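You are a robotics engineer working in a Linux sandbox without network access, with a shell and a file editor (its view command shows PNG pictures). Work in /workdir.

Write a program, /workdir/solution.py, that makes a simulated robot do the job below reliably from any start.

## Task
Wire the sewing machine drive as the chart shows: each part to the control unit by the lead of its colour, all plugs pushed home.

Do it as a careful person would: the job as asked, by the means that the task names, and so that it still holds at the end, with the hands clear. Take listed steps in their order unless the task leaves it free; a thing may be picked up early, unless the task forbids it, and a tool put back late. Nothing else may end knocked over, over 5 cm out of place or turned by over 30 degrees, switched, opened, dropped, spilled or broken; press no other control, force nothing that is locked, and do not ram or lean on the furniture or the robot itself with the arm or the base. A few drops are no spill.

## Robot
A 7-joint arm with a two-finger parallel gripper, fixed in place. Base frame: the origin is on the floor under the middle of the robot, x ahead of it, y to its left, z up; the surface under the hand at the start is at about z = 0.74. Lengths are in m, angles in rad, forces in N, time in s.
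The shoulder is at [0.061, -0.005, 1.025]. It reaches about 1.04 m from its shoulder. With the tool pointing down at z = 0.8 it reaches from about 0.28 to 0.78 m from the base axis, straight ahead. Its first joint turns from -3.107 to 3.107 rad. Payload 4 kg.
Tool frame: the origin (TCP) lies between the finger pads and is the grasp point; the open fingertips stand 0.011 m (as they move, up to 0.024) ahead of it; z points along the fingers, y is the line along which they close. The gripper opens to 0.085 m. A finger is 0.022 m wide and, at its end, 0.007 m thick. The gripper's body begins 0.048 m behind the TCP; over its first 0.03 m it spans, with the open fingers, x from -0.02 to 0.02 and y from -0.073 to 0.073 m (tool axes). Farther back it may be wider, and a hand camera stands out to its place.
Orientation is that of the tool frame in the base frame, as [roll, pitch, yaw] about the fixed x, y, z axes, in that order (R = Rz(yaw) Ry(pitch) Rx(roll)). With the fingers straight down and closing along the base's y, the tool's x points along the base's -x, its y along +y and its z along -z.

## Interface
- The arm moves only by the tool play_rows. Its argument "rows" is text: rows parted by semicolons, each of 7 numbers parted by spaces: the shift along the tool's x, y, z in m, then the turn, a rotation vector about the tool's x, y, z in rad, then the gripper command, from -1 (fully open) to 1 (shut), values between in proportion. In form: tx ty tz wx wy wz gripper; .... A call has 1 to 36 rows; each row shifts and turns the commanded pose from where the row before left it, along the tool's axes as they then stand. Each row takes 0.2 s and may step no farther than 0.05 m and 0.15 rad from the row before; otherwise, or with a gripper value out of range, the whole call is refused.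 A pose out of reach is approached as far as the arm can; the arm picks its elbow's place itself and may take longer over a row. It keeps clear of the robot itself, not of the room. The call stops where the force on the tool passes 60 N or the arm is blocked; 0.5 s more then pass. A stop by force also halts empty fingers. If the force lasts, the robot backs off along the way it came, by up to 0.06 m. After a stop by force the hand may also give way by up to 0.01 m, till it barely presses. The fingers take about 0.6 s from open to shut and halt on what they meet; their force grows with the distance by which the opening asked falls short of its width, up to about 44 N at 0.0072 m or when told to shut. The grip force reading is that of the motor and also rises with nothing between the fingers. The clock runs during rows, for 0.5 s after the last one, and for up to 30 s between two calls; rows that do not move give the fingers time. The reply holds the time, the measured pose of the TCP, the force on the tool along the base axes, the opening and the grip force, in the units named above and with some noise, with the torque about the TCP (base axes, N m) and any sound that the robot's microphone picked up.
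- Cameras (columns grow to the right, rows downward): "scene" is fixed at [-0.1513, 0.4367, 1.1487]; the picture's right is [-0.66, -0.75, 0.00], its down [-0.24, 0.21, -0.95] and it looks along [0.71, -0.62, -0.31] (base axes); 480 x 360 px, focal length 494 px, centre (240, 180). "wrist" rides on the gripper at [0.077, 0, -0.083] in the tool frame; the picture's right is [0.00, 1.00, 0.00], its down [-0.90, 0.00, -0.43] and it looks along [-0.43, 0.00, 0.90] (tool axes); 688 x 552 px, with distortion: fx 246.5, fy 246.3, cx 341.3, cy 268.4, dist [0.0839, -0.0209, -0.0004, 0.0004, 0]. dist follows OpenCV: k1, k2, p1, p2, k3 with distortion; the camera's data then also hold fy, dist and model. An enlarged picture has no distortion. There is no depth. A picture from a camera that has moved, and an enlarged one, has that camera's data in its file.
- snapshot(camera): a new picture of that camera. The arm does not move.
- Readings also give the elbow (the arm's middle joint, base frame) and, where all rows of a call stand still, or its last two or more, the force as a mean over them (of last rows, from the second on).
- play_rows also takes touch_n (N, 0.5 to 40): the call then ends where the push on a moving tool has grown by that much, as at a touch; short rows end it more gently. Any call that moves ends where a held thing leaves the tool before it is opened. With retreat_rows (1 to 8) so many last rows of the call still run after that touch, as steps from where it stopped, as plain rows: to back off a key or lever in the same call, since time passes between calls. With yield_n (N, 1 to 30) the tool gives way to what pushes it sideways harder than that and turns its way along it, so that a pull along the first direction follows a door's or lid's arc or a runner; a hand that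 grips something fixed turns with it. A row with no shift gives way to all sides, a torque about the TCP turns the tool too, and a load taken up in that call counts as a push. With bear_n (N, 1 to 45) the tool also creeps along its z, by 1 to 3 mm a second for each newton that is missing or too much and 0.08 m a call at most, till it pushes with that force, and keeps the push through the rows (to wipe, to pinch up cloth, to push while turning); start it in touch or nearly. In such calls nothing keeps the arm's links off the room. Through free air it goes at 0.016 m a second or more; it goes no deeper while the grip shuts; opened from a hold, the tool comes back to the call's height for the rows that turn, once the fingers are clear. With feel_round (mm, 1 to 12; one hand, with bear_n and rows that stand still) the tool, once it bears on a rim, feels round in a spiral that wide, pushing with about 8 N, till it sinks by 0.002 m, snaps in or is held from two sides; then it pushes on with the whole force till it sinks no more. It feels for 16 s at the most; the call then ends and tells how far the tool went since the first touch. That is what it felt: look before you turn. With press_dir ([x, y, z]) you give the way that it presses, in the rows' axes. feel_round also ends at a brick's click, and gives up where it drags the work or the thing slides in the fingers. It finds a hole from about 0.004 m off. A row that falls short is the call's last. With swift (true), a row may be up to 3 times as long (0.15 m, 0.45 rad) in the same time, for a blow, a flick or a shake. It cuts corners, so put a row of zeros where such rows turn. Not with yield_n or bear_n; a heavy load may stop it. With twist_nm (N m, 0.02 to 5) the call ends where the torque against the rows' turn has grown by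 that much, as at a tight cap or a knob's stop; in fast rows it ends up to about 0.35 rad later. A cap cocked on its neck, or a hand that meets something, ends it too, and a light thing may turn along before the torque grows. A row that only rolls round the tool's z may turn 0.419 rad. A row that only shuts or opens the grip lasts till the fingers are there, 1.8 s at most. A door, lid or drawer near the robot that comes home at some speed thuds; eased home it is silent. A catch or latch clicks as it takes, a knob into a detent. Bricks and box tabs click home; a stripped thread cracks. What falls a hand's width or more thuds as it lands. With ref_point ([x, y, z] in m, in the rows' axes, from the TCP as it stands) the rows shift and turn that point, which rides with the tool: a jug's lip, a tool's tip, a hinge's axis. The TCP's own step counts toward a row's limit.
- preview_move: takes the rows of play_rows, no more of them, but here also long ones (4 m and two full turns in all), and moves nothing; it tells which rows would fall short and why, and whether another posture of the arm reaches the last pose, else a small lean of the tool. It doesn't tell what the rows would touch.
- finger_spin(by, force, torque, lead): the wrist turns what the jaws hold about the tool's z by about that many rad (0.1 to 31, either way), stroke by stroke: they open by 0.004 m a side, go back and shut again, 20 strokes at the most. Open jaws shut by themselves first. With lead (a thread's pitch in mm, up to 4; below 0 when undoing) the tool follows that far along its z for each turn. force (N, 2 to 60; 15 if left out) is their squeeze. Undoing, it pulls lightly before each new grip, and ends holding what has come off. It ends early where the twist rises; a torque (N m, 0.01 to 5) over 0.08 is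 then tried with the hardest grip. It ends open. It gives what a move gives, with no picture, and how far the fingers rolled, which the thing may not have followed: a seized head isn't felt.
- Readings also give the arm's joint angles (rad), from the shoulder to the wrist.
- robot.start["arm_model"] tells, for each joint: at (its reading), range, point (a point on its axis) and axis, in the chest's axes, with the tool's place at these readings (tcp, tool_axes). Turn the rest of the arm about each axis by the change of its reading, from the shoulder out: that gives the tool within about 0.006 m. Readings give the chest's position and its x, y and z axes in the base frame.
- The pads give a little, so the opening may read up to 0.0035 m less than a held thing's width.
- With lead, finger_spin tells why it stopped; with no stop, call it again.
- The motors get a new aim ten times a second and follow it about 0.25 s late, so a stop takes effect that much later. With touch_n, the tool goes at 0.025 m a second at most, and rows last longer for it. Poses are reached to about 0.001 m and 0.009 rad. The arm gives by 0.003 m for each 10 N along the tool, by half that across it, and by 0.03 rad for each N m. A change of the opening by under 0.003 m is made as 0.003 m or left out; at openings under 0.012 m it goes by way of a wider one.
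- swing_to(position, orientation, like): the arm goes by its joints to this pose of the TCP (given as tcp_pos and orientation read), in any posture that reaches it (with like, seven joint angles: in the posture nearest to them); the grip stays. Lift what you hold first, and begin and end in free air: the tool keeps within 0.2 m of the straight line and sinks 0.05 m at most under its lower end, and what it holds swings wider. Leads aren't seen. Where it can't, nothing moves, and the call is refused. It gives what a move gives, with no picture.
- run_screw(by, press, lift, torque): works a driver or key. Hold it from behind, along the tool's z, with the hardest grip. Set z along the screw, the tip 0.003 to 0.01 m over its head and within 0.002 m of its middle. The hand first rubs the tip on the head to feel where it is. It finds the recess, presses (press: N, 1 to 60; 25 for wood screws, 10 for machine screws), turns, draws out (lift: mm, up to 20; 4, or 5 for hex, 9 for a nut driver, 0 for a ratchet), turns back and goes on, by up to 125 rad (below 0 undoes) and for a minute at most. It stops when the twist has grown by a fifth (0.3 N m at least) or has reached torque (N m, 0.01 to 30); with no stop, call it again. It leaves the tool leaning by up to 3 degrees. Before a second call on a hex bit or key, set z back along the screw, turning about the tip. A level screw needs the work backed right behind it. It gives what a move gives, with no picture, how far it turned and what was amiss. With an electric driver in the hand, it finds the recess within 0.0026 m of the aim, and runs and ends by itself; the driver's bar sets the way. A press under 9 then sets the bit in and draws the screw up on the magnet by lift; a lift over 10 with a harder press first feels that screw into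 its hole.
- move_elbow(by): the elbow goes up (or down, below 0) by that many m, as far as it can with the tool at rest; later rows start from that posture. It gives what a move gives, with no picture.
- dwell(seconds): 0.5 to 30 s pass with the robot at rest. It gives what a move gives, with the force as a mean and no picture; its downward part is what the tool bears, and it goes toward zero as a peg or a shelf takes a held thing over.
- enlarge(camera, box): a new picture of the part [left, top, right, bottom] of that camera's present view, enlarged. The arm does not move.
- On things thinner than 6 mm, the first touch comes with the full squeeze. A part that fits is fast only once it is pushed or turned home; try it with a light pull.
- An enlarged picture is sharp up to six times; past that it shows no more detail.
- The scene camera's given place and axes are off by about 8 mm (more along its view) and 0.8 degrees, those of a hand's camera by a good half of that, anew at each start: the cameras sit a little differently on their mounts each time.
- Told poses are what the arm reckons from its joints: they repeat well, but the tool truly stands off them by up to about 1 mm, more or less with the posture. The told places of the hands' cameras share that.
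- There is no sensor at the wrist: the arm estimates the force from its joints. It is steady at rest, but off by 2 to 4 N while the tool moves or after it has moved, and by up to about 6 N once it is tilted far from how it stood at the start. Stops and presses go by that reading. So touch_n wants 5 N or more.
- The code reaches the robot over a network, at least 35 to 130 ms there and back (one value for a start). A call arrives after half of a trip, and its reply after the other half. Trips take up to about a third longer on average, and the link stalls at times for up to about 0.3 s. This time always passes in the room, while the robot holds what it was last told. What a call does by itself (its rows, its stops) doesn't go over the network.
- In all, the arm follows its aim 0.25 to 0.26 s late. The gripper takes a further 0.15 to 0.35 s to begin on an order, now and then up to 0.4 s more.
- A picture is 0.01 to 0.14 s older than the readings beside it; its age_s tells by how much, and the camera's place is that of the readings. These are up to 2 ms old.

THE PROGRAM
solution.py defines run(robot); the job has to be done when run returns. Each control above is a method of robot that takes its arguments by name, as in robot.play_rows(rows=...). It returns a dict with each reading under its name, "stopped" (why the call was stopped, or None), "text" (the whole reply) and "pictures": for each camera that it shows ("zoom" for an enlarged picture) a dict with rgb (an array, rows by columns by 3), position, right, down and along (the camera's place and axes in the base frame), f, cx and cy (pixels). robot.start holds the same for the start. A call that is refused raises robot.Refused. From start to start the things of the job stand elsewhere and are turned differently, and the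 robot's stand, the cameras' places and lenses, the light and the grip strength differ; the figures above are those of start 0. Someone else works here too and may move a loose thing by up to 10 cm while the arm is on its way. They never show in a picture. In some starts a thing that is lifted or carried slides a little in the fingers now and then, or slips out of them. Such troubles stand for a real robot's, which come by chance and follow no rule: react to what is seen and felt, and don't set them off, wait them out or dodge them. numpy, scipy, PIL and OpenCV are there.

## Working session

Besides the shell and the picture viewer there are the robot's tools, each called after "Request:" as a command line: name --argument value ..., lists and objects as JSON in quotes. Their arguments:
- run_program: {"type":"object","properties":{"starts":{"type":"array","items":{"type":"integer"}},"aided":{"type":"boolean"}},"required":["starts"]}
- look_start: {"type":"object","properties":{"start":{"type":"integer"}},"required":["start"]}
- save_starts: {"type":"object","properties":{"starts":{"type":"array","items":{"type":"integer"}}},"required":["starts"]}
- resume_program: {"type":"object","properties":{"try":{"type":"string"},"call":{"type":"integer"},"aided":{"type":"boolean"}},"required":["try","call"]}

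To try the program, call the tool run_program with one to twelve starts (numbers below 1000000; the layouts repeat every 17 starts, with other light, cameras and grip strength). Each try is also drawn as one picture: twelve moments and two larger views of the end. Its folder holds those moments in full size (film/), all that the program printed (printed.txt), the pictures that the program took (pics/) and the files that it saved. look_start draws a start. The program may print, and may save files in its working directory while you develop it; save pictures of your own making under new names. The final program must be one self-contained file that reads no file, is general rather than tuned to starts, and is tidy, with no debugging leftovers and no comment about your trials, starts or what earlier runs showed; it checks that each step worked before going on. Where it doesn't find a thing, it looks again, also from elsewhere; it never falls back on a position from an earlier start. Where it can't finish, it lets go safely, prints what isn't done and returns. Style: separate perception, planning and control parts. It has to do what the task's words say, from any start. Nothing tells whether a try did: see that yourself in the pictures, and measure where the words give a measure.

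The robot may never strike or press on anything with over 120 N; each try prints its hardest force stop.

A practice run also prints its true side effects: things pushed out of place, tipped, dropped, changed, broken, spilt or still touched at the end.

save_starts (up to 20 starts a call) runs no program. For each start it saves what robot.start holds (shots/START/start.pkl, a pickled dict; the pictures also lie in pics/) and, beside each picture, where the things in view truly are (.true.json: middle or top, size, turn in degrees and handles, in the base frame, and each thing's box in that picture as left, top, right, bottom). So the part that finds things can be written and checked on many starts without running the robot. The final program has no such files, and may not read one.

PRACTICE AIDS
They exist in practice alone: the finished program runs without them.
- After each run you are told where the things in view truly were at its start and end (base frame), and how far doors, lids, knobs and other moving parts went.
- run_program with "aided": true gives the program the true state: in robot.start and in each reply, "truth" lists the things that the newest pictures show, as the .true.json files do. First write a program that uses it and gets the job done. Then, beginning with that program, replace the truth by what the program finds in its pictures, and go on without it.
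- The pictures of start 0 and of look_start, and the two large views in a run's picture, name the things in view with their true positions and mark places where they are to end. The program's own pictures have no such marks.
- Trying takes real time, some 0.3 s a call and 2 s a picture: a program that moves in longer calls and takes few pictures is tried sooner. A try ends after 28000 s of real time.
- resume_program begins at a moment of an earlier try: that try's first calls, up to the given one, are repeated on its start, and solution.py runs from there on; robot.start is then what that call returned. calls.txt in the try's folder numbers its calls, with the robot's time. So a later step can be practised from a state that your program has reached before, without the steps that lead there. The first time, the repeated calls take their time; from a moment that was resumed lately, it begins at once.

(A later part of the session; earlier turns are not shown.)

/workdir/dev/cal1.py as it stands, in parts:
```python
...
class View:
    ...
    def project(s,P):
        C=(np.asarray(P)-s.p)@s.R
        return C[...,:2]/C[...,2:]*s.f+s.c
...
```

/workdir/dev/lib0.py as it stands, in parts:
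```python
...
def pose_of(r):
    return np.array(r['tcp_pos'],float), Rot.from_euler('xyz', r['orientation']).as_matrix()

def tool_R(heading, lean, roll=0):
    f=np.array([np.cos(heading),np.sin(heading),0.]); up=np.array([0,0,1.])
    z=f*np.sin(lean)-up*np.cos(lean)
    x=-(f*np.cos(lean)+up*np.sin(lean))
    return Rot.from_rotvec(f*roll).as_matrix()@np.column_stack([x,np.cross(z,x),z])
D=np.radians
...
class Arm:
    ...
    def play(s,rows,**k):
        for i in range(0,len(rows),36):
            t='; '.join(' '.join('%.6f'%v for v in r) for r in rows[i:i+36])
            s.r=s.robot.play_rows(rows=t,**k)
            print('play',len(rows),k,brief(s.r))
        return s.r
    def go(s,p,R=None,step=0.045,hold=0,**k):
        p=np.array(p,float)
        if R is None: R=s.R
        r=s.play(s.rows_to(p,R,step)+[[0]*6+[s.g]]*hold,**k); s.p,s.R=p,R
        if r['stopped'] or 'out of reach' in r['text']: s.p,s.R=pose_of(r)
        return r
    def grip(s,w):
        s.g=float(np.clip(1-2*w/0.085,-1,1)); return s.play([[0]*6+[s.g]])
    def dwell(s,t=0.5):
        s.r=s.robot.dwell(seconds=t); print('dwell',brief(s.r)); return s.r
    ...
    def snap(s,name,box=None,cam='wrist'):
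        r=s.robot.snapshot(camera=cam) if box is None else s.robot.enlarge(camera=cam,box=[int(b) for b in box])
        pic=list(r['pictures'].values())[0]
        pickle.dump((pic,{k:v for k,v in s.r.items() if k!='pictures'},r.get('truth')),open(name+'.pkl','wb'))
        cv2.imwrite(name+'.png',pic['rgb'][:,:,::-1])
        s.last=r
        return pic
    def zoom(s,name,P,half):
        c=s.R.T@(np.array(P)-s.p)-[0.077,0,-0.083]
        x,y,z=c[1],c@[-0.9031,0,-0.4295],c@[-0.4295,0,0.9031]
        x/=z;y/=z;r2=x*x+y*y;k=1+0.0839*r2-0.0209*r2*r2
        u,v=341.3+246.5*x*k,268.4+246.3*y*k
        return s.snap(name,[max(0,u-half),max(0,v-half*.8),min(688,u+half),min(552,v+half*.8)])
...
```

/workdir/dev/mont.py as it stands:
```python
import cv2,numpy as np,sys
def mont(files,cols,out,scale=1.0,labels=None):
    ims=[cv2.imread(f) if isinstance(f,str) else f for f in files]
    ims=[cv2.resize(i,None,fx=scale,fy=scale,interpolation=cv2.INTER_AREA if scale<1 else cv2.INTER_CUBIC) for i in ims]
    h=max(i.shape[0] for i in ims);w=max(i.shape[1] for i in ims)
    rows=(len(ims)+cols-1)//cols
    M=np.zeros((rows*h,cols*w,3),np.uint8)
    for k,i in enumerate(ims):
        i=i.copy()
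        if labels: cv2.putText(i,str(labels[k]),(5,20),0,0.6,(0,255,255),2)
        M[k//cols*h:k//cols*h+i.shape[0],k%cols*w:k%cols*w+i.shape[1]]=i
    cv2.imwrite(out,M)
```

```bash
cd /workdir; cat > dev/plug1.py <<'E'
import sys;sys.path.insert(0,'dev')
from cal1 import *
np.set_printoptions(suppress=True,linewidth=200)
def sphere(n=10):
    return np.array([[np.cos(a)*np.cos(b),np.sin(a)*np.cos(b),np.sin(b)] for a in np.linspace(0,np.pi/2,4) for b in np.linspace(0,np.pi/2,4)])
SG=np.array([[a,b,c] for a in(-1,1) for b in(-1,1) for c in(-1,1)])
def parts(d):
    L,Wd,Hh,r,cl,r0,r1=d
    body=((np.array([L,Wd,Hh])/2-r+r*sphere())[None]*SG[:,None]).reshape(-1,3)
    a=np.linspace(0,2*np.pi,24,endpoint=False)
    cone=np.vstack([np.c_[np.full(24,x),rr*np.cos(a),rr*np.sin(a)] for x,rr in[(-L/2,r0),(-L/2-cl,r1)]])
    return [body,cone]
def colourness(rgb,col):
    R,G,B=np.moveaxis(rgb.astype(np.float32)+4,-1,0);S=R+G+B+20
    if col=='red': return np.clip(((R-np.maximum(G,B))/S-0.18)/0.15,0,1)
    if col=='yellow': return np.clip(((np.minimum(R,G)-B)/S-0.12)/0.12,0,1)
    if col=='green': return np.clip(((G-np.maximum(R,B))/S-0.02)/0.1,0,1)
    if col=='blue': return np.clip(((B-R)/S-0.05)/0.15,0,1)
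    return np.clip((B-90)/30,0,1)
def world(x,P): return x[:3]+P@Rot.from_euler('xyz',x[3:6]).as_matrix().T
def outline(v,x,d,step=6):
    ps=parts(d);uv=[v.project(world(x,P)) for P in ps]
    hull=[cv2.convexHull(q.astype(np.float32),returnPoints=False)[:,0] for q in uv]
    out=[]
    for k in range(2):
        h=hull[k];q=uv[k][h];e=np.roll(q,-1,0)-q;ln=np.linalg.norm(e,axis=1);cum=np.r_[0,np.cumsum(ln)]
        for s in np.arange(0,cum[-1],step):
            i=np.searchsorted(cum,s,'right')-1;t=(s-cum[i])/ln[i];p=q[i]+t*e[i];n=np.array([e[i,1],-e[i,0]])/ln[i]
            if cv2.pointPolygonTest(uv[1-k][hull[1-k]].astype(np.float32),tuple(map(float,p)),True)>-4: continue
            out.append((k,h[i],h[(i+1)%len(h)],t,*p,*n))
    return np.array(out)
def search(v,col,o,rng):
    s=np.arange(-rng-4,rng+4.01,0.5);P=(o[:,None,4:6]+s[None,:,None]*o[:,None,6:8]).astype(np.float32)
    T=o[:,None,[7,6]]*[1,-1]
    prof=np.mean([cv2.remap(v.rgb.astype(np.float32),*np.moveaxis((P+T*k).astype(np.float32),-1,0),cv2.INTER_LINEAR) for k in(-1.5,0,1.5)],0)
    c=colourness(prof,col);g=np.linalg.norm(gaussian_filter1d(prof,2,axis=1,order=1),axis=2)
    sc=g[:,8:-8]*np.clip(c[:,2:-14]-c[:,14:-2],0,1);i=sc.argmax(1)+8
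    off=[];ok=sc.max(1)>1.0
    for r,j in enumerate(i):
        w=np.clip(g[r,j-5:j+6]-0.5*g[r,j-5:j+6].max(),0,None);off.append(w@s[j-5:j+6]/(w.sum()+1e-9))
    return o[ok],o[ok,4:6]+np.array(off)[ok,None]*o[ok,6:8]
if __name__=='__main__':
  mount=np.array([0.00559,-0.00271,0.00728,0.00324,-0.00248,0.00287])
  ims=[]
  for j,(P,h,col,wd) in enumerate([((0.413,-0.16,0.7465),256,'yellow',.016),((0.349,-0.224,0.7465),92,'blue',.013),((0.493,-0.273,0.7465),125,'red',.013),((0.462,0.017,0.7465),-82,'white',.013)]):
    V=[View(pickle.load(open('runs/005_start0/p%d_%d.pkl'%(j,i),'rb'))[0],mount) for i in range(3)]
    for v in V: v.c=v.c-[2.3,0.67]
    x=np.r_[P,0,0,np.radians(h),0.028,wd,0.013,0.0015,0.01,0.0045,0.003]
    for rng in(25,15,8,4,4):
        M=[search(v,col,outline(v,x[:6],x[6:]),rng) for v in V]
        def res(y):
            ps=[world(y[:6],p) for p in parts(y[6:])];out=[]
            for v,(o,q) in zip(V,M):
                A=np.array([ps[int(a[0])][int(a[1])]*(1-a[3])+ps[int(a[0])][int(a[2])]*a[3] for a in o])
                out.append(((v.project(A)-q)*o[:,6:8]).sum(1))
            return np.concatenate(out+[y[3:5]*300])
        s=least_squares(res,x,loss='cauchy',f_scale=rng/5,x_scale='jac',max_nfev=20);x=s.x
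    print(col,x[:3].round(4),np.degrees(x[3:6]).round(1),(x[6:]*1000).round(2),np.median(np.abs(s.fun)))
    hd=np.array([np.cos(x[5]),np.sin(x[5]),0]);print('  truth offset along/across',((P-x[:3])@hd*1000).round(1),(np.cross(hd,P-x[:3])[2]*1000).round(1))
    for v in V:
        im=v.rgb[:,:,::-1].copy()
        for o in outline(v,x[:6],x[6:]): cv2.circle(im,tuple(np.round(o[4:6]).astype(int)),1,(255,255,0),-1)
        for k in range(0,18,2): cv2.circle(im,tuple(np.round(v.project(world(x,np.array([x[6]/2+k/1000,0,0])))).astype(int)),2 if k%10 else 3,(255,0,255),-1)
        ims.append(im)
  from mont import mont
  mont(ims,3,'dev/m2.png',0.6)
E
python3 dev/plug1.py
```

```text
yellow [ 0.4136 -0.1588  0.746 ] [ -1.7   0.1 256.1] [28.01 15.75 13.45  2.    9.95  4.5   2.97] 0.3020394535968095
  truth offset along/across 1.4 -0.3
blue [ 0.3493 -0.2265  0.7463] [ 0.1  0.2 92.1] [27.96 13.05 13.21  2.15  9.96  4.5   2.95] 0.4860088960077711
  truth offset along/across 2.5 0.2
red [ 0.4928 -0.2731  0.7465] [  0.    0.2 125.1] [27.92 13.05 13.07  2.1   9.92  4.42  2.94] 0.3993756841579313
  truth offset along/across -0.0 -0.2
white [0.4616 0.0156 0.7464] [ -0.    0.2 -81.8] [27.91 13.04 12.75  1.92  9.95  4.43  2.94] 0.25091111851857095
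  truth offset along/across -1.3 0.6
```

View /workdir/dev/m2.png

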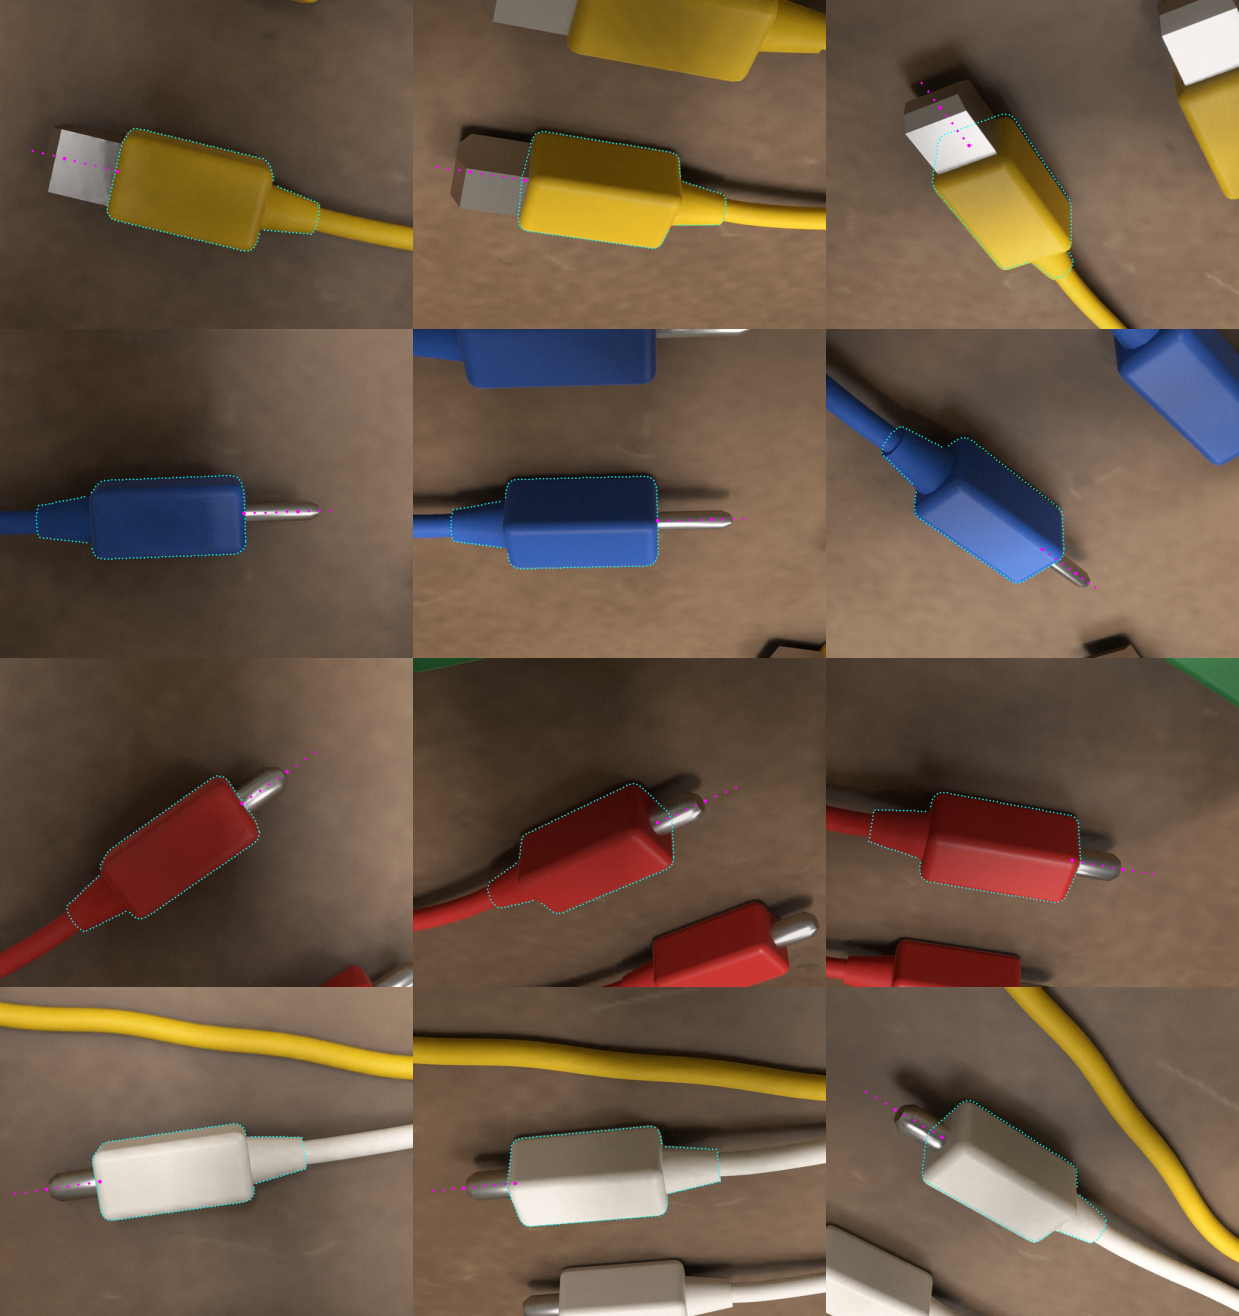

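```bash
cd /workdir; cat dev/lib0.py > solution.py; cat >> solution.py <<'E'
TIP={'blue':0.014,'red':0.010,'white':0.010,'green':0.013,'yellow':0.013}
def do(a,tag,col,P,h,S,err=(0,0,0)):
    L=D(15); R=tool_R(h,L); f=np.array([np.cos(h),np.sin(h),0])
    P=np.array(P); off=np.array([-0.002,0,0.021])
    p=P-R@off
    a.g=1-2*0.035/0.085
    a.go([p[0],p[1],0.84],tool_R((h+np.arctan2(-a.R[1,0],-a.R[0,0]))/2,L))
    a.go(p+[0,0,0.05],R,hold=2)
    a.go(p,R,step=0.02,hold=2)
    a.zoom(tag+'0',P,70)
    a.grip(0); a.dwell()
    a.zoom(tag+'1',P,60)
    a.go(p+[0,0,0.07],R,step=0.02)
    R=tool_R(0,L); S=np.array(S)+err; f=np.array([1.,0,0])
    home=S-f*0.014-R@off
    a.go(home-f*0.08+[0,0,0.04],R,step=0.03)
    a.go(home-f*0.07,R,hold=2);a.dwell()
    a.zoom(tag+'2',a.p+R@off,60)
    a.snap(tag+'2w')
    a.go(home-f*(TIP[col]+0.003),R,step=0.02,hold=2);a.dwell()
    a.zoom(tag+'3',a.p+R@off,70)
    print('home',home)
    for d in np.arange(-TIP[col]-0.001,0.0075,0.002):
        r=a.go(home+f*d,R,hold=2)
        print('   d=%.1f meas=%s F=%s'%(d*1000,((np.array(r['tcp_pos'])-home)*1000).round(1),r['mean force']))
        if r['stopped'] or r['mean force'][0]<-45: break
    a.zoom(tag+'4',a.p+R@off,70)
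    a.go(home,R,hold=2)
    a.grip(0.026);a.dwell()
    a.zoom(tag+'5',a.p+R@off,70)
    a.go(home-R[:,2]*0.05,R,step=0.02,hold=2)
    a.zoom(tag+'6',S,70)
    a.snap(tag+'6w')

def run(robot):
    a=Arm(robot)
    a.go([0.42,-0.15,0.9],tool_R(0,D(15)))
    do(a,'b','blue',(0.3493,-0.2265,0.7465),D(92),(0.573,-0.0887,0.7816))
    do(a,'g','green',(0.4343,-0.2853,0.7465),D(104),(0.573,-0.0467,0.7816))
    do(a,'r','red',(0.4928,-0.2731,0.7465),D(125),(0.573,-0.2147,0.7816))
E
```

```text
(no output)
```

Request:
run_program --starts '[0]'

```text
start 0: the program ran to its end; ended at 120 s after 106 calls; force stops 0; side effects: none; picture: runs/006_start0/film.png
truly, at the start (base frame, m): green lead middle [0.446, -0.425, 0.743]; green plug middle [0.39, -0.296, 0.746], turned 14.0 degrees; green plug middle [0.434, -0.284, 0.746], turned 14.0 degrees; blue lead middle [0.332, -0.365, 0.743]; blue plug middle [0.303, -0.225, 0.746], turned 2.0 degrees; blue plug middle [0.349, -0.224, 0.746], turned 2.0 degrees; yellow lead middle [0.409, -0.016, 0.743]; yellow plug middle [0.369, -0.149, 0.746], turned 166.0 degrees; yellow plug middle [0.413, -0.16, 0.746], turned 166.0 degrees; white lead middle [0.465, 0.156, 0.743]; white plug middle [0.462, 0.017, 0.746], turned -172.0 degrees; white plug middle [0.507, 0.023, 0.746], turned -172.0 degrees; red lead middle [0.542, -0.388, 0.743]; red plug middle [0.493, -0.273, 0.746], turned 35.0 degrees; red plug middle [0.531, -0.246, 0.746], turned 35.0 degrees; wiring chart middle [0.823, -0.114, 0.873], turned -85.0 degrees
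truly, at the end (base frame, m): green lead middle [0.474, -0.175, 0.75]; green plug middle [0.308, -0.264, 0.746], turned 106.0 degrees; green plug middle [0.556, -0.046, 0.782], turned -90.0 degrees; blue lead middle [0.342, -0.142, 0.732]; blue plug middle [0.558, -0.088, 0.782], turned -90.0 degrees; yellow lead middle [0.409, -0.016, 0.743]; yellow plug middle [0.369, -0.149, 0.746], turned 166.0 degrees; yellow plug middle [0.413, -0.16, 0.746], turned 166.0 degrees; white lead middle [0.465, 0.156, 0.743]; white plug middle [0.462, 0.017, 0.746], turned -172.0 degrees; white plug middle [0.507, 0.023, 0.746], turned -172.0 degrees; red lead middle [0.418, -0.225, 0.753]; red plug middle [0.557, -0.214, 0.782], turned -89.0 degrees; red plug middle [0.537, -0.241, 0.746], turned -51.0 degrees; wiring chart middle [0.823, -0.114, 0.873], turned -85.0 degrees
6] wrist_torque=[0.16, -0.52, 0.15] grip_width=0.0133 grip_force=44.1 stopped=None || mean force: [-14.23, 3.63, 6.56] | joint angles: [-0.387, 0.691, 0.154, 1.792, -0.489, 0.487, -2.229]
   d=1.0 meas=[-6.2  0.1  0.5] F=[-14.23, 3.63, 6.56]
play 3 {} clock=111.4 tcp_pos=[0.5461, -0.2144, 0.802] orientation=[3.138, 0.253, -3.14] ft_force=[-15.9, 3.1, 7.7] wrist_torque=[0.21, -0.39, 0.22] grip_width=0.0133 grip_force=44.2 stopped=None || mean force: [-15.89, 3.08, 7.65] | joint angles: [-0.384, 0.693, 0.157, 1.789, -0.487, 0.492, -2.232]
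   d=3.0 meas=[-5.5  0.3  0.6] F=[-15.89, 3.08, 7.65]
play 3 {} clock=112.6 tcp_pos=[0.547, -0.2142, 0.8021] orientation=[3.136, 0.249, -3.14] ft_force=[-17.8, 3.4, 8.6] wrist_torque=[0.13, -0.31, 0.21] grip_width=0.0133 grip_force=43.9 stopped=None || mean force: [-17.81, 3.47, 8.65] | joint angles: [-0.38, 0.695, 0.161, 1.784, -0.485, 0.497, -2.238]
   d=5.0 meas=[-4.6  0.5  0.7] F=[-17.81, 3.47, 8.65]
play 3 {} clock=113.8 tcp_pos=[0.549, -0.2143, 0.8019] orientation=[3.138, 0.251, -3.14] ft_force=[-17.2, 3.3, 8.9] wrist_torque=[0.1, -0.26, 0.2] grip_width=0.0133 grip_force=43.1 stopped=None || mean force: [-17.38, 3.2, 8.84] | joint angles: [-0.375, 0.698, 0.164, 1.777, -0.485, 0.501, -2.243]
   d=7.0 meas=[-2.6  0.4  0.5] F=[-17.38, 3.2, 8.84]
play 3 {} clock=115.1 tcp_pos=[0.5488, -0.2143, 0.8016] orientation=[-3.141, 0.262, -3.138] ft_force=[-4.3, 1.7, 3.9] wrist_torque=[0.24, -0.24, 0.19] grip_width=0.0133 grip_force=44.2 stopped=None || mean force: [-4.38, 1.63, 3.79] | joint angles: [-0.386, 0.693, 0.152, 1.791, -0.494, 0.48, -2.225]
play 1 {} clock=116.8 tcp_pos=[0.5487, -0.2144, 0.8015] orientation=[3.14, 0.262, -3.136] ft_force=[-1.1, -0.7, 2.1] wrist_torque=[0.05, -0.18, 0.05] grip_width=0.0255 grip_force=0.0 stopped=None || mean force: [-1.19, -0.61, 2.18] | joint angles: [-0.387, 0.693, 0.152, 1.791, -0.494, 0.48, -2.224]
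dwell clock=117.9 tcp_pos=[0.5488, -0.2143, 0.8016] orientation=[3.14, 0.262, -3.136] ft_force=[-1.0, -0.7, 2.0] wrist_torque=[0.05, -0.18, 0.04] grip_width=0.0255 grip_force=0.0 stopped=None || mean force: [-1.06, -0.7, 2.03] | joint angles: [-0.387, 0.693, 0.152, 1.791, -0.494, 0.48, -2.224]
play 5 {} clock=119.6 tcp_pos=[0.5371, -0.2156, 0.8497] orientation=[-3.141, 0.265, 3.138] ft_force=[-1.2, 0.9, -0.2] wrist_torque=[-0.06, -0.38, -0.08] grip_width=0.0255 grip_force=0.0 stopped=None || mean force: [-0.77, 0.64, 0.29] | joint angles: [-0.356, 0.59, 0.213, 1.796, -0.459, 0.581, -2.262]
```

```bash
cd /workdir; grep -E "^   d=|^home|ound" runs/006_start0/printed.txt | cut -c1-260; grep "play 1 " runs/006_start0/printed.txt | cut -c1-220; python3 -c "
import sys;sys.path.insert(0,'dev')
from mont import *
d='runs/006_start0/'
mont([d+t+n+'.png' for t in 'bgr' for n in '012345'],6,'dev/m1.png',0.45)
"
```

```text
home [ 0.55163295 -0.0887      0.8013668 ]
   d=-15.0 meas=[-14.9  -0.3  -0.6] F=[-1.78, 0.23, 1.07]
   d=-13.0 meas=[-13.5   0.1  -0.5] F=[-2.36, 0.57, 1.53]
   d=-11.0 meas=[-11.8   0.3  -0.2] F=[-3.76, 1.66, 1.51]
   d=-9.0 meas=[-10.6   0.5  -0.3] F=[-5.54, 0.96, 1.34]
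   d=-7.0 meas=[-9.5  0.5 -0.1] F=[-6.84, 0.64, 1.58]
   d=-5.0 meas=[-7.7  0.4  0. ] F=[-7.59, 2.22, 2.78]
   d=-3.0 meas=[-7.6  0.4  0.1] F=[-10.73, 2.26, 3.94]
   d=-1.0 meas=[-7.1  0.5  0. ] F=[-13.21, 2.64, 4.72]
   d=1.0 meas=[-6.7  0.5  0.2] F=[-14.88, 2.3, 6.1]
   d=3.0 meas=[-6.1  0.5  0.3] F=[-17.4, 2.33, 7.1]
   d=5.0 meas=[-5.3  0.2  0.5] F=[-19.46, 1.68, 8.44]
   d=7.0 meas=[-3.9  0.4  0.5] F=[-22.11, 1.81, 9.01]
home [ 0.55163295 -0.0467      0.8013668 ]
   d=-14.0 meas=[-14.4  -0.6  -0.4] F=[-0.56, 0.48, 0.87]
   d=-12.0 meas=[-12.4  -0.3   0. ] F=[-0.13, 0.8, 1.26]
   d=-10.0 meas=[-11.3  -0.1   0.4] F=[-1.2, 2.06, 1.79]
   d=-8.0 meas=[-10.5   0.1   0.1] F=[-3.97, 2.66, 3.03]
   d=-6.0 meas=[-9.2  0.1  0.4] F=[-5.63, 2.9, 5.05]
   d=-4.0 meas=[-6.9  0.3  0.4] F=[-6.83, 3.18, 4.96]
   d=-2.0 meas=[-6.1  0.1  0.5] F=[-10.2, 3.36, 6.29]
   d=0.0 meas=[-5.6  0.1  0.6] F=[-12.59, 2.87, 6.84]
   d=2.0 meas=[-5.   0.2  0.5] F=[-14.9, 2.03, 7.13]
   d=4.0 meas=[-4.   0.3  0.7] F=[-17.45, 1.6, 7.63]
   d=6.0 meas=[-4.   0.3  0.7] F=[-20.23, 1.86, 8.76]
home [ 0.55163295 -0.2147      0.8013668 ]
   d=-11.0 meas=[-12.   -1.   -0.2] F=[-2.44, -0.39, 1.2]
   d=-9.0 meas=[-10.    0.3   0.3] F=[-2.4, 3.08, 2.37]
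   d=-7.0 meas=[-8.9  0.3  0.3] F=[-4.56, 3.87, 3.79]
   d=-5.0 meas=[-8.5  0.4  0.1] F=[-6.46, 3.41, 4.3]
   d=-3.0 meas=[-7.5  0.3  0.4] F=[-8.98, 3.66, 4.68]
   d=-1.0 meas=[-6.7  0.2  0.6] F=[-11.49, 3.51, 4.95]
   d=1.0 meas=[-6.2  0.1  0.5] F=[-14.23, 3.63, 6.56]
   d=3.0 meas=[-5.5  0.3  0.6] F=[-15.89, 3.08, 7.65]
   d=5.0 meas=[-4.6  0.5  0.7] F=[-17.81, 3.47, 8.65]
   d=7.0 meas=[-2.6  0.4  0.5] F=[-17.38, 3.2, 8.84]
play 1 {} clock=8.7 tcp_pos=[0.3499, -0.2338, 0.7667] orientation=[3.142, 0.256, -1.537] ft_force=[0.6, 1.4, 1.8] wrist_torque=[-0.41, 0.0, -0.11] grip_width=0.0129 grip_force=44.0 stopped=None || mean force: [0.57, 1.42
play 1 {} clock=37.3 tcp_pos=[0.5476, -0.0884, 0.8017] orientation=[3.141, 0.251, -3.138] ft_force=[-1.4, -0.6, 2.0] wrist_torque=[0.14, -0.06, -0.2] grip_width=0.0255 grip_force=0.1 stopped=None || mean force: [-1.68, -
play 1 {} clock=49.4 tcp_pos=[0.4355, -0.293, 0.7663] orientation=[-3.14, 0.26, -1.33] ft_force=[0.1, 1.2, 1.9] wrist_torque=[-0.31, -0.22, 0.05] grip_width=0.016 grip_force=44.5 stopped=None || mean force: [-0.02, 1.54,
play 1 {} clock=77.4 tcp_pos=[0.5475, -0.0464, 0.802] orientation=[3.138, 0.258, -3.141] ft_force=[-2.6, -1.1, 0.5] wrist_torque=[0.23, -0.37, 0.0] grip_width=0.0255 grip_force=0.0 stopped=None || mean force: [-2.56, -0.
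play 1 {} clock=89.9 tcp_pos=[0.4956, -0.28, 0.7663] orientation=[-3.14, 0.262, -0.958] ft_force=[0.2, 0.0, -0.4] wrist_torque=[-0.23, -0.14, -0.13] grip_width=0.0133 grip_force=44.2 stopped=None || mean force: [0.11, 0.
play 1 {} clock=116.8 tcp_pos=[0.5487, -0.2144, 0.8015] orientation=[3.14, 0.262, -3.136] ft_force=[-1.1, -0.7, 2.1] wrist_torque=[0.05, -0.18, 0.05] grip_width=0.0255 grip_force=0.0 stopped=None || mean force: [-1.19, -
```

View /workdir/dev/m1.png

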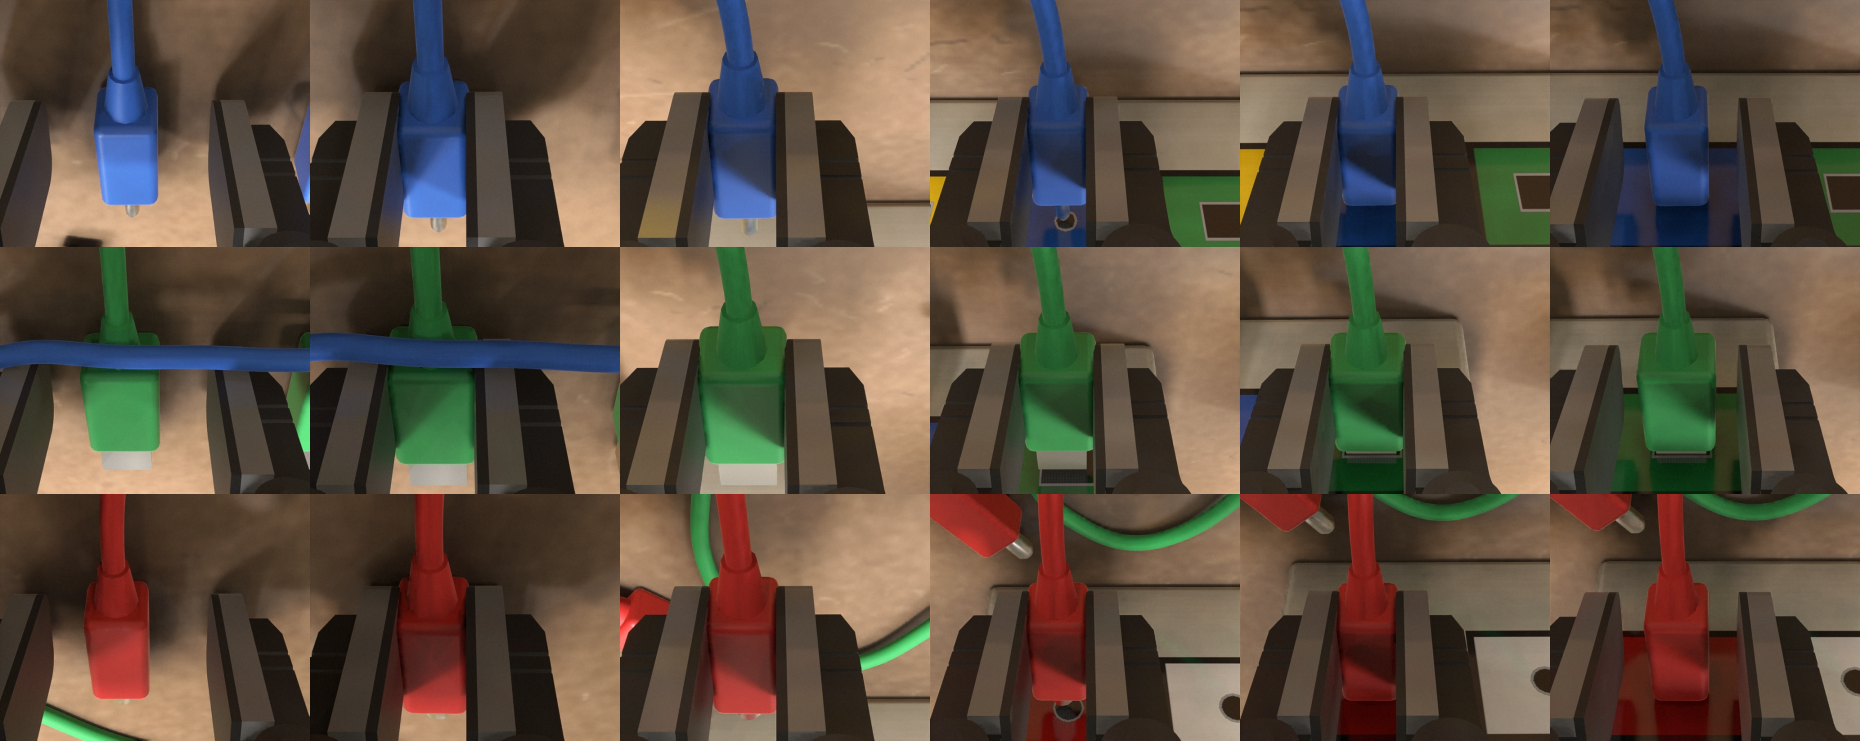

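View /workdir/runs/006_start0/film.png

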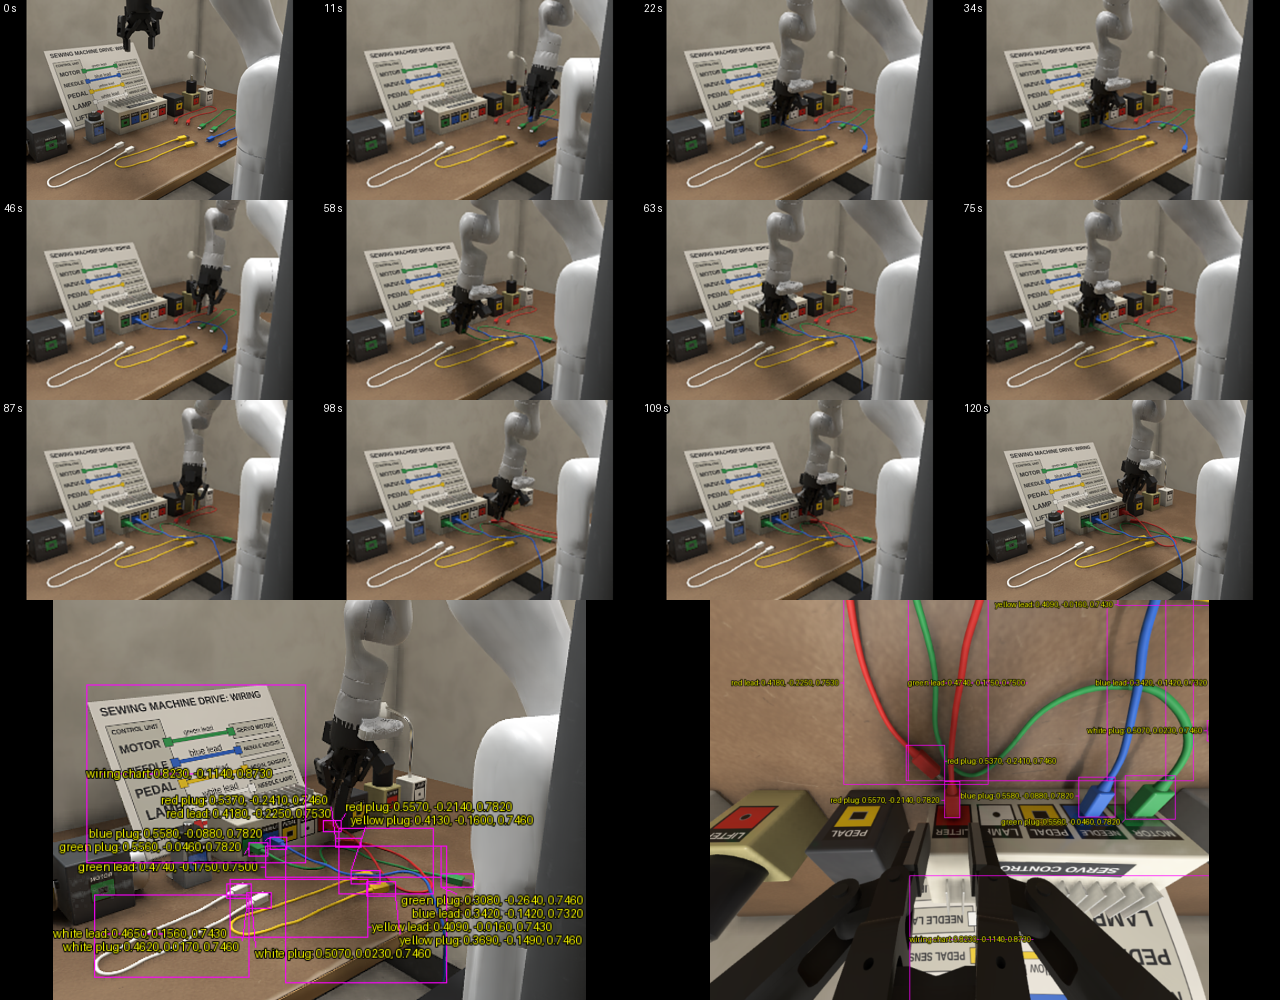

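```bash
cd /workdir; cat dev/lib0.py > solution.py; cat >> solution.py <<'E'
def pick(a,P,h):
    L=D(15); R=tool_R(h,L)
    P=np.array(P); off=np.array([-0.002,0,0.021])
    p=P-R@off
    a.g=1-2*0.035/0.085
    a.go([p[0],p[1],0.86],tool_R((h+np.arctan2(-a.R[1,0],-a.R[0,0]))/2,L))
    a.go(p+[0,0,0.05],R,hold=2)
    a.go(p,R,step=0.02,hold=2)
    a.grip(0)
    return p,R
def run(robot):
    a=Arm(robot)
    a.go([0.42,-0.15,0.9],tool_R(0,D(15)))
    p,R=pick(a,(0.3903,-0.2973,0.7465),D(104))
    n=0
    def shot():
        nonlocal n
        a.snap('s%d'%n,[100,60,440,340],'scene');n+=1
    for dz,dy in [(0.05,0),(0.1,0),(0.2,0.05),(0.3,0.15),(0.4,0.2),(0.5,0.25)]:
        a.go(p+[0.02,dy,dz],step=0.02,hold=4);shot()
    a.dwell(3);shot()
    for dz,dy in [(0.3,0.25),(0.2,0.3),(0.1,0.35),(0.05,0.35),(0.002,0.35)]:
        a.go(p+[0.02,dy,dz],step=0.02,hold=4);shot()
    a.grip(0.04)
    a.go(a.p+[0,0,0.1])
    a.go([0.45,-0.15,1.0],tool_R(D(50),0))
    a.go([0.5,-0.15,1.0],tool_R(0,D(-10)),hold=3)
    a.snap('top')
E
```

```text
(no output)
```

Request:
run_program --starts '[0]'

```text
start 0: the program ran to its end; ended at 48 s after 34 calls; force stops 0; side effects: none; picture: runs/007_start0/film.png
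truly, at the start (base frame, m): green lead middle [0.446, -0.425, 0.743]; green plug middle [0.39, -0.296, 0.746], turned 14.0 degrees; green plug middle [0.434, -0.284, 0.746], turned 14.0 degrees; blue lead middle [0.332, -0.365, 0.743]; blue plug middle [0.303, -0.225, 0.746], turned 2.0 degrees; blue plug middle [0.349, -0.224, 0.746], turned 2.0 degrees; yellow lead middle [0.409, -0.016, 0.743]; yellow plug middle [0.369, -0.149, 0.746], turned 166.0 degrees; yellow plug middle [0.413, -0.16, 0.746], turned 166.0 degrees; white lead middle [0.465, 0.156, 0.743]; white plug middle [0.462, 0.017, 0.746], turned -172.0 degrees; white plug middle [0.507, 0.023, 0.746], turned -172.0 degrees; red lead middle [0.542, -0.388, 0.743]; red plug middle [0.493, -0.273, 0.746], turned 35.0 degrees; red plug middle [0.531, -0.246, 0.746], turned 35.0 degrees; wiring chart middle [0.823, -0.114, 0.873], turned -85.0 degrees
truly, at the end (base frame, m): green lead middle [0.345, -0.114, 0.746]; green plug middle [0.41, 0.054, 0.747], turned -30.0 degrees; green plug middle [0.501, -0.16, 0.748], turned -77.0 degrees; blue lead middle [0.332, -0.365, 0.743]; blue plug middle [0.303, -0.225, 0.746], turned 2.0 degrees; blue plug middle [0.349, -0.224, 0.746], turned 2.0 degrees; yellow lead middle [0.409, -0.016, 0.743]; yellow plug middle [0.369, -0.149, 0.746], turned 166.0 degrees; yellow plug middle [0.413, -0.16, 0.746], turned 166.0 degrees; white lead middle [0.465, 0.156, 0.743]; white plug middle [0.462, 0.017, 0.746], turned -172.0 degrees; white plug middle [0.507, 0.023, 0.746], turned -172.0 degrees; red lead middle [0.542, -0.388, 0.743]; red plug middle [0.493, -0.273, 0.746], turned 35.0 degrees; red plug middle [0.531, -0.246, 0.746], turned 35.0 degrees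; wiring chart middle [0.823, -0.114, 0.873], turned -85.0 degrees
t_torque=[-0.25, 0.21, -0.1] grip_width=0.016 grip_force=43.7 stopped=None || mean force: [1.48, 0.05, 2.16] | joint angles: [-0.621, 0.23, -0.347, 1.581, -0.152, 1.475, -1.028]
play 10 {} clock=33.3 tcp_pos=[0.4126, -0.0039, 0.966] orientation=[-3.14, 0.263, -1.33] ft_force=[-0.3, -1.0, 1.8] wrist_torque=[-0.01, -0.13, -0.19] grip_width=0.016 grip_force=43.5 stopped=None || mean force: [-0.32, -1.0, 1.71] | joint angles: [-0.543, 0.304, -0.41, 1.841, -0.14, 1.124, -1.119]
play 10 {} clock=36.0 tcp_pos=[0.4121, 0.0456, 0.8657] orientation=[-3.14, 0.26, -1.328] ft_force=[-0.6, -0.7, 0.2] wrist_torque=[0.05, -0.04, -0.16] grip_width=0.016 grip_force=44.3 stopped=None || mean force: [-0.33, -0.53, 0.56] | joint angles: [-0.382, 0.461, -0.393, 2.023, -0.117, 0.759, -1.22]
play 7 {} clock=38.1 tcp_pos=[0.4127, 0.0455, 0.8155] orientation=[-3.14, 0.26, -1.328] ft_force=[-0.4, -0.3, 2.4] wrist_torque=[-0.15, -0.15, -0.11] grip_width=0.016 grip_force=44.0 stopped=None || mean force: [-0.37, -0.3, 2.09] | joint angles: [-0.37, 0.576, -0.387, 2.07, -0.077, 0.6, -1.232]
play 7 {} clock=40.3 tcp_pos=[0.4125, 0.0455, 0.7678] orientation=[-3.14, 0.26, -1.328] ft_force=[-1.8, 0.6, 1.5] wrist_torque=[-0.14, -0.38, -0.27] grip_width=0.016 grip_force=43.2 stopped=None || mean force: [-1.49, 0.65, 1.53] | joint angles: [-0.34, 0.693, -0.351, 2.1, -0.061, 0.457, -1.216]
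play 1 {} clock=41.8 tcp_pos=[0.4125, 0.0455, 0.7678] orientation=[-3.14, 0.26, -1.328] ft_force=[-1.8, 0.7, 1.6] wrist_torque=[-0.15, -0.39, -0.27] grip_width=0.0395 grip_force=0.1 stopped=None || mean force: [-1.81, 0.66, 1.55] | joint angles: [-0.34, 0.693, -0.351, 2.098, -0.061, 0.457, -1.216]
play 3 {} clock=43.1 tcp_pos=[0.4127, 0.0456, 0.8679] orientation=[-3.138, 0.258, -1.328] ft_force=[-0.5, 1.0, -0.2] wrist_torque=[-0.51, -0.2, -0.21] grip_width=0.0395 grip_force=0.1 stopped=None || joint angles: [-0.401, 0.461, -0.421, 2.018, -0.098, 0.764, -1.241]
play 7 {} clock=45.1 tcp_pos=[0.4515, -0.1496, 1.0005] orientation=[-3.14, 0.0, -2.267] ft_force=[-1.1, 2.0, -1.4] wrist_torque=[-0.38, -0.32, -0.16] grip_width=0.0395 grip_force=0.0 stopped=None || joint angles: [-0.398, 0.307, -0.04, 1.642, 0.014, 1.19, -1.913]
play 10 {} clock=47.7 tcp_pos=[0.5012, -0.1493, 0.9998] orientation=[-3.14, -0.174, -3.14] ft_force=[-1.8, 1.0, 1.0] wrist_torque=[-0.12, -0.4, -0.09] grip_width=0.0395 grip_force=0.0 stopped=None || mean force: [-1.58, 0.76, 1.2] | joint angles: [-0.215, 0.531, 0.136, 1.309, -0.01, 1.47, -2.8]
```

```bash
cd /workdir; python3 -c "
import sys;sys.path.insert(0,'dev')
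from mont import *
d='runs/007_start0/'
mont([d+'s%d.png'%n for n in range(12)],4,'dev/m1.png',1.0)
"
```

```text
(no output)
```

View /workdir/dev/m1.png

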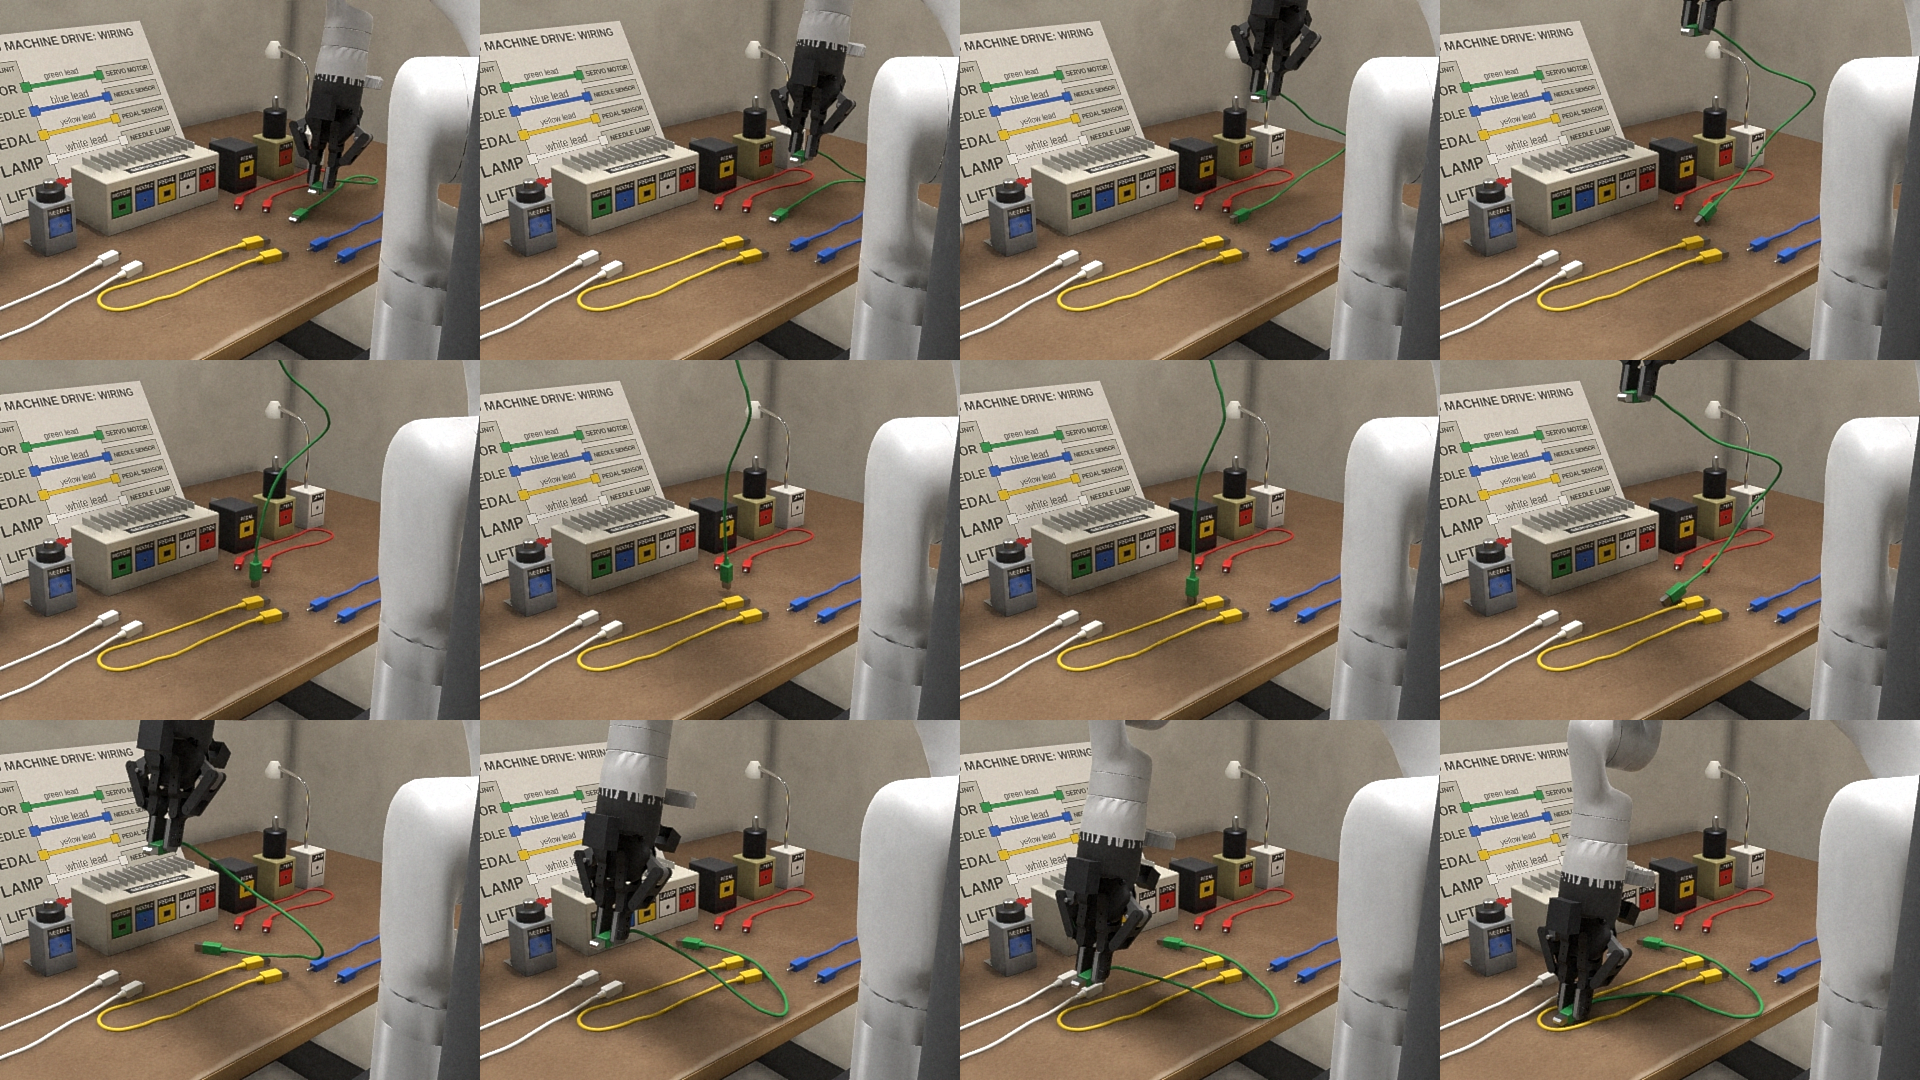

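View /workdir/runs/007_start0/top.png

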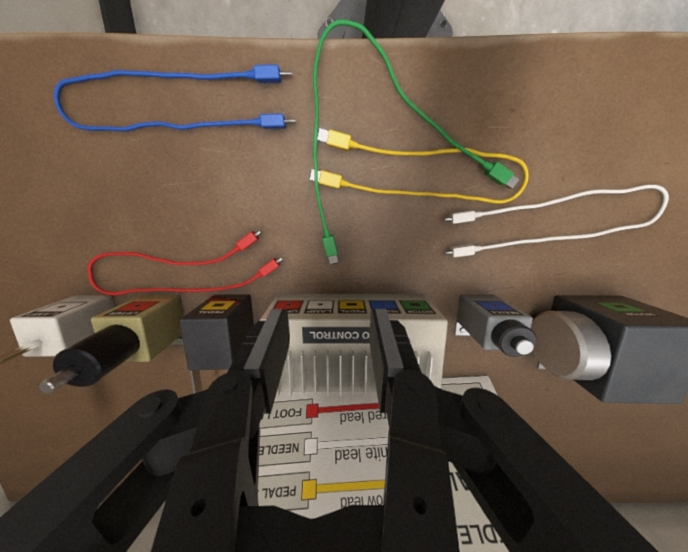

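```bash
cd /workdir; which gcc cc g++ clang; cat dev/lib0.py > solution.py; cat >> solution.py <<'E'
TIP={'blue':0.014,'red':0.010,'white':0.010,'green':0.013,'yellow':0.013}
def do(a,tag,col,P,h,S,mode,err=(0,0,0)):
    L=D(15); R=tool_R(h,L); f=np.array([np.cos(h),np.sin(h),0])
    P=np.array(P); off=np.array([-0.002,0,0.021])
    p=P-R@off
    a.g=1-2*0.035/0.085
    a.go([p[0],p[1],0.86],tool_R((h+np.arctan2(-a.R[1,0],-a.R[0,0]))/2,L))
    a.go(p+[0,0,0.05],R,hold=2)
    a.go(p,R,step=0.02,hold=2)
    a.grip(0)
    a.go(p+[0,0,0.07],R,step=0.02)
    R=tool_R(0,L); S=np.array(S)+err; f=np.array([1.,0,0])
    home=S-f*0.014-R@off
    a.go(home-f*0.08+[0,0,0.04],R,step=0.03)
    a.go(home-f*0.07,R,hold=2)
    a.go(home-f*(TIP[col]+0.003),R,step=0.02,hold=2)
    a.snap(tag+'s',cam='scene')
    print('home',home)
    def rep(d,r): print('   d=%.1f meas=%s F=%s T=%s'%(d*1000,((np.array(r['tcp_pos'])-home)*1000).round(1),r['mean force'],r['wrist_torque']),r['orientation'])
    if mode==0:
      for d in np.arange(-TIP[col]+0.002,0.04,0.003):
        r=a.go(home+f*d,R,hold=2); rep(d,r)
        if r['stopped'] or r['mean force'][0]<-48: break
    else:
      for F in (10,20,30,40,45):
        r=a.play([[0]*6+[a.g]]*8,bear_n=F,press_dir=list(R.T@f)); rep(F/1000,r)
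      r=a.dwell(); rep(0,r)
      r=a.play([[0]*6+[a.g]]*3); rep(0,r)
    a.zoom(tag+'4',home+R@off,70)
    if mode==0: a.go(home,R,hold=2)
    else:
      r=a.play([[0]*6+[a.g]]*8,bear_n=1,press_dir=list(R.T@f)); rep(0.001,r)
    a.p,a.R=pose_of(a.r)
    a.grip(0.026);a.dwell()
    a.zoom(tag+'5',a.p+R@off,70)
    a.go(home-R[:,2]*0.06,R,step=0.02,hold=2)
    a.zoom(tag+'6',S,70)
    a.go([0.5,-0.15,1.0],tool_R(0,D(-10)),hold=3)
    a.snap(tag+'top')

def run(robot):
    a=Arm(robot)
    a.go([0.42,-0.15,0.9],tool_R(0,D(15)))
    do(a,'r','red',(0.4928,-0.2731,0.7465),D(125),(0.573,-0.2147,0.7816),0)
    do(a,'g','green',(0.3903,-0.2973,0.7465),D(104),(0.573,-0.0467,0.7816),0)
    do(a,'b','blue',(0.3033,-0.2275,0.7465),D(92),(0.573,-0.0887,0.7816),1)
E
```

```text
which: no gcc in (/usr/local/sbin:/usr/local/bin:/usr/sbin:/usr/bin:/sbin:/bin)
which: no cc in (/usr/local/sbin:/usr/local/bin:/usr/sbin:/usr/bin:/sbin:/bin)
which: no g++ in (/usr/local/sbin:/usr/local/bin:/usr/sbin:/usr/bin:/sbin:/bin)
which: no clang in (/usr/local/sbin:/usr/local/bin:/usr/sbin:/usr/bin:/sbin:/bin)
```

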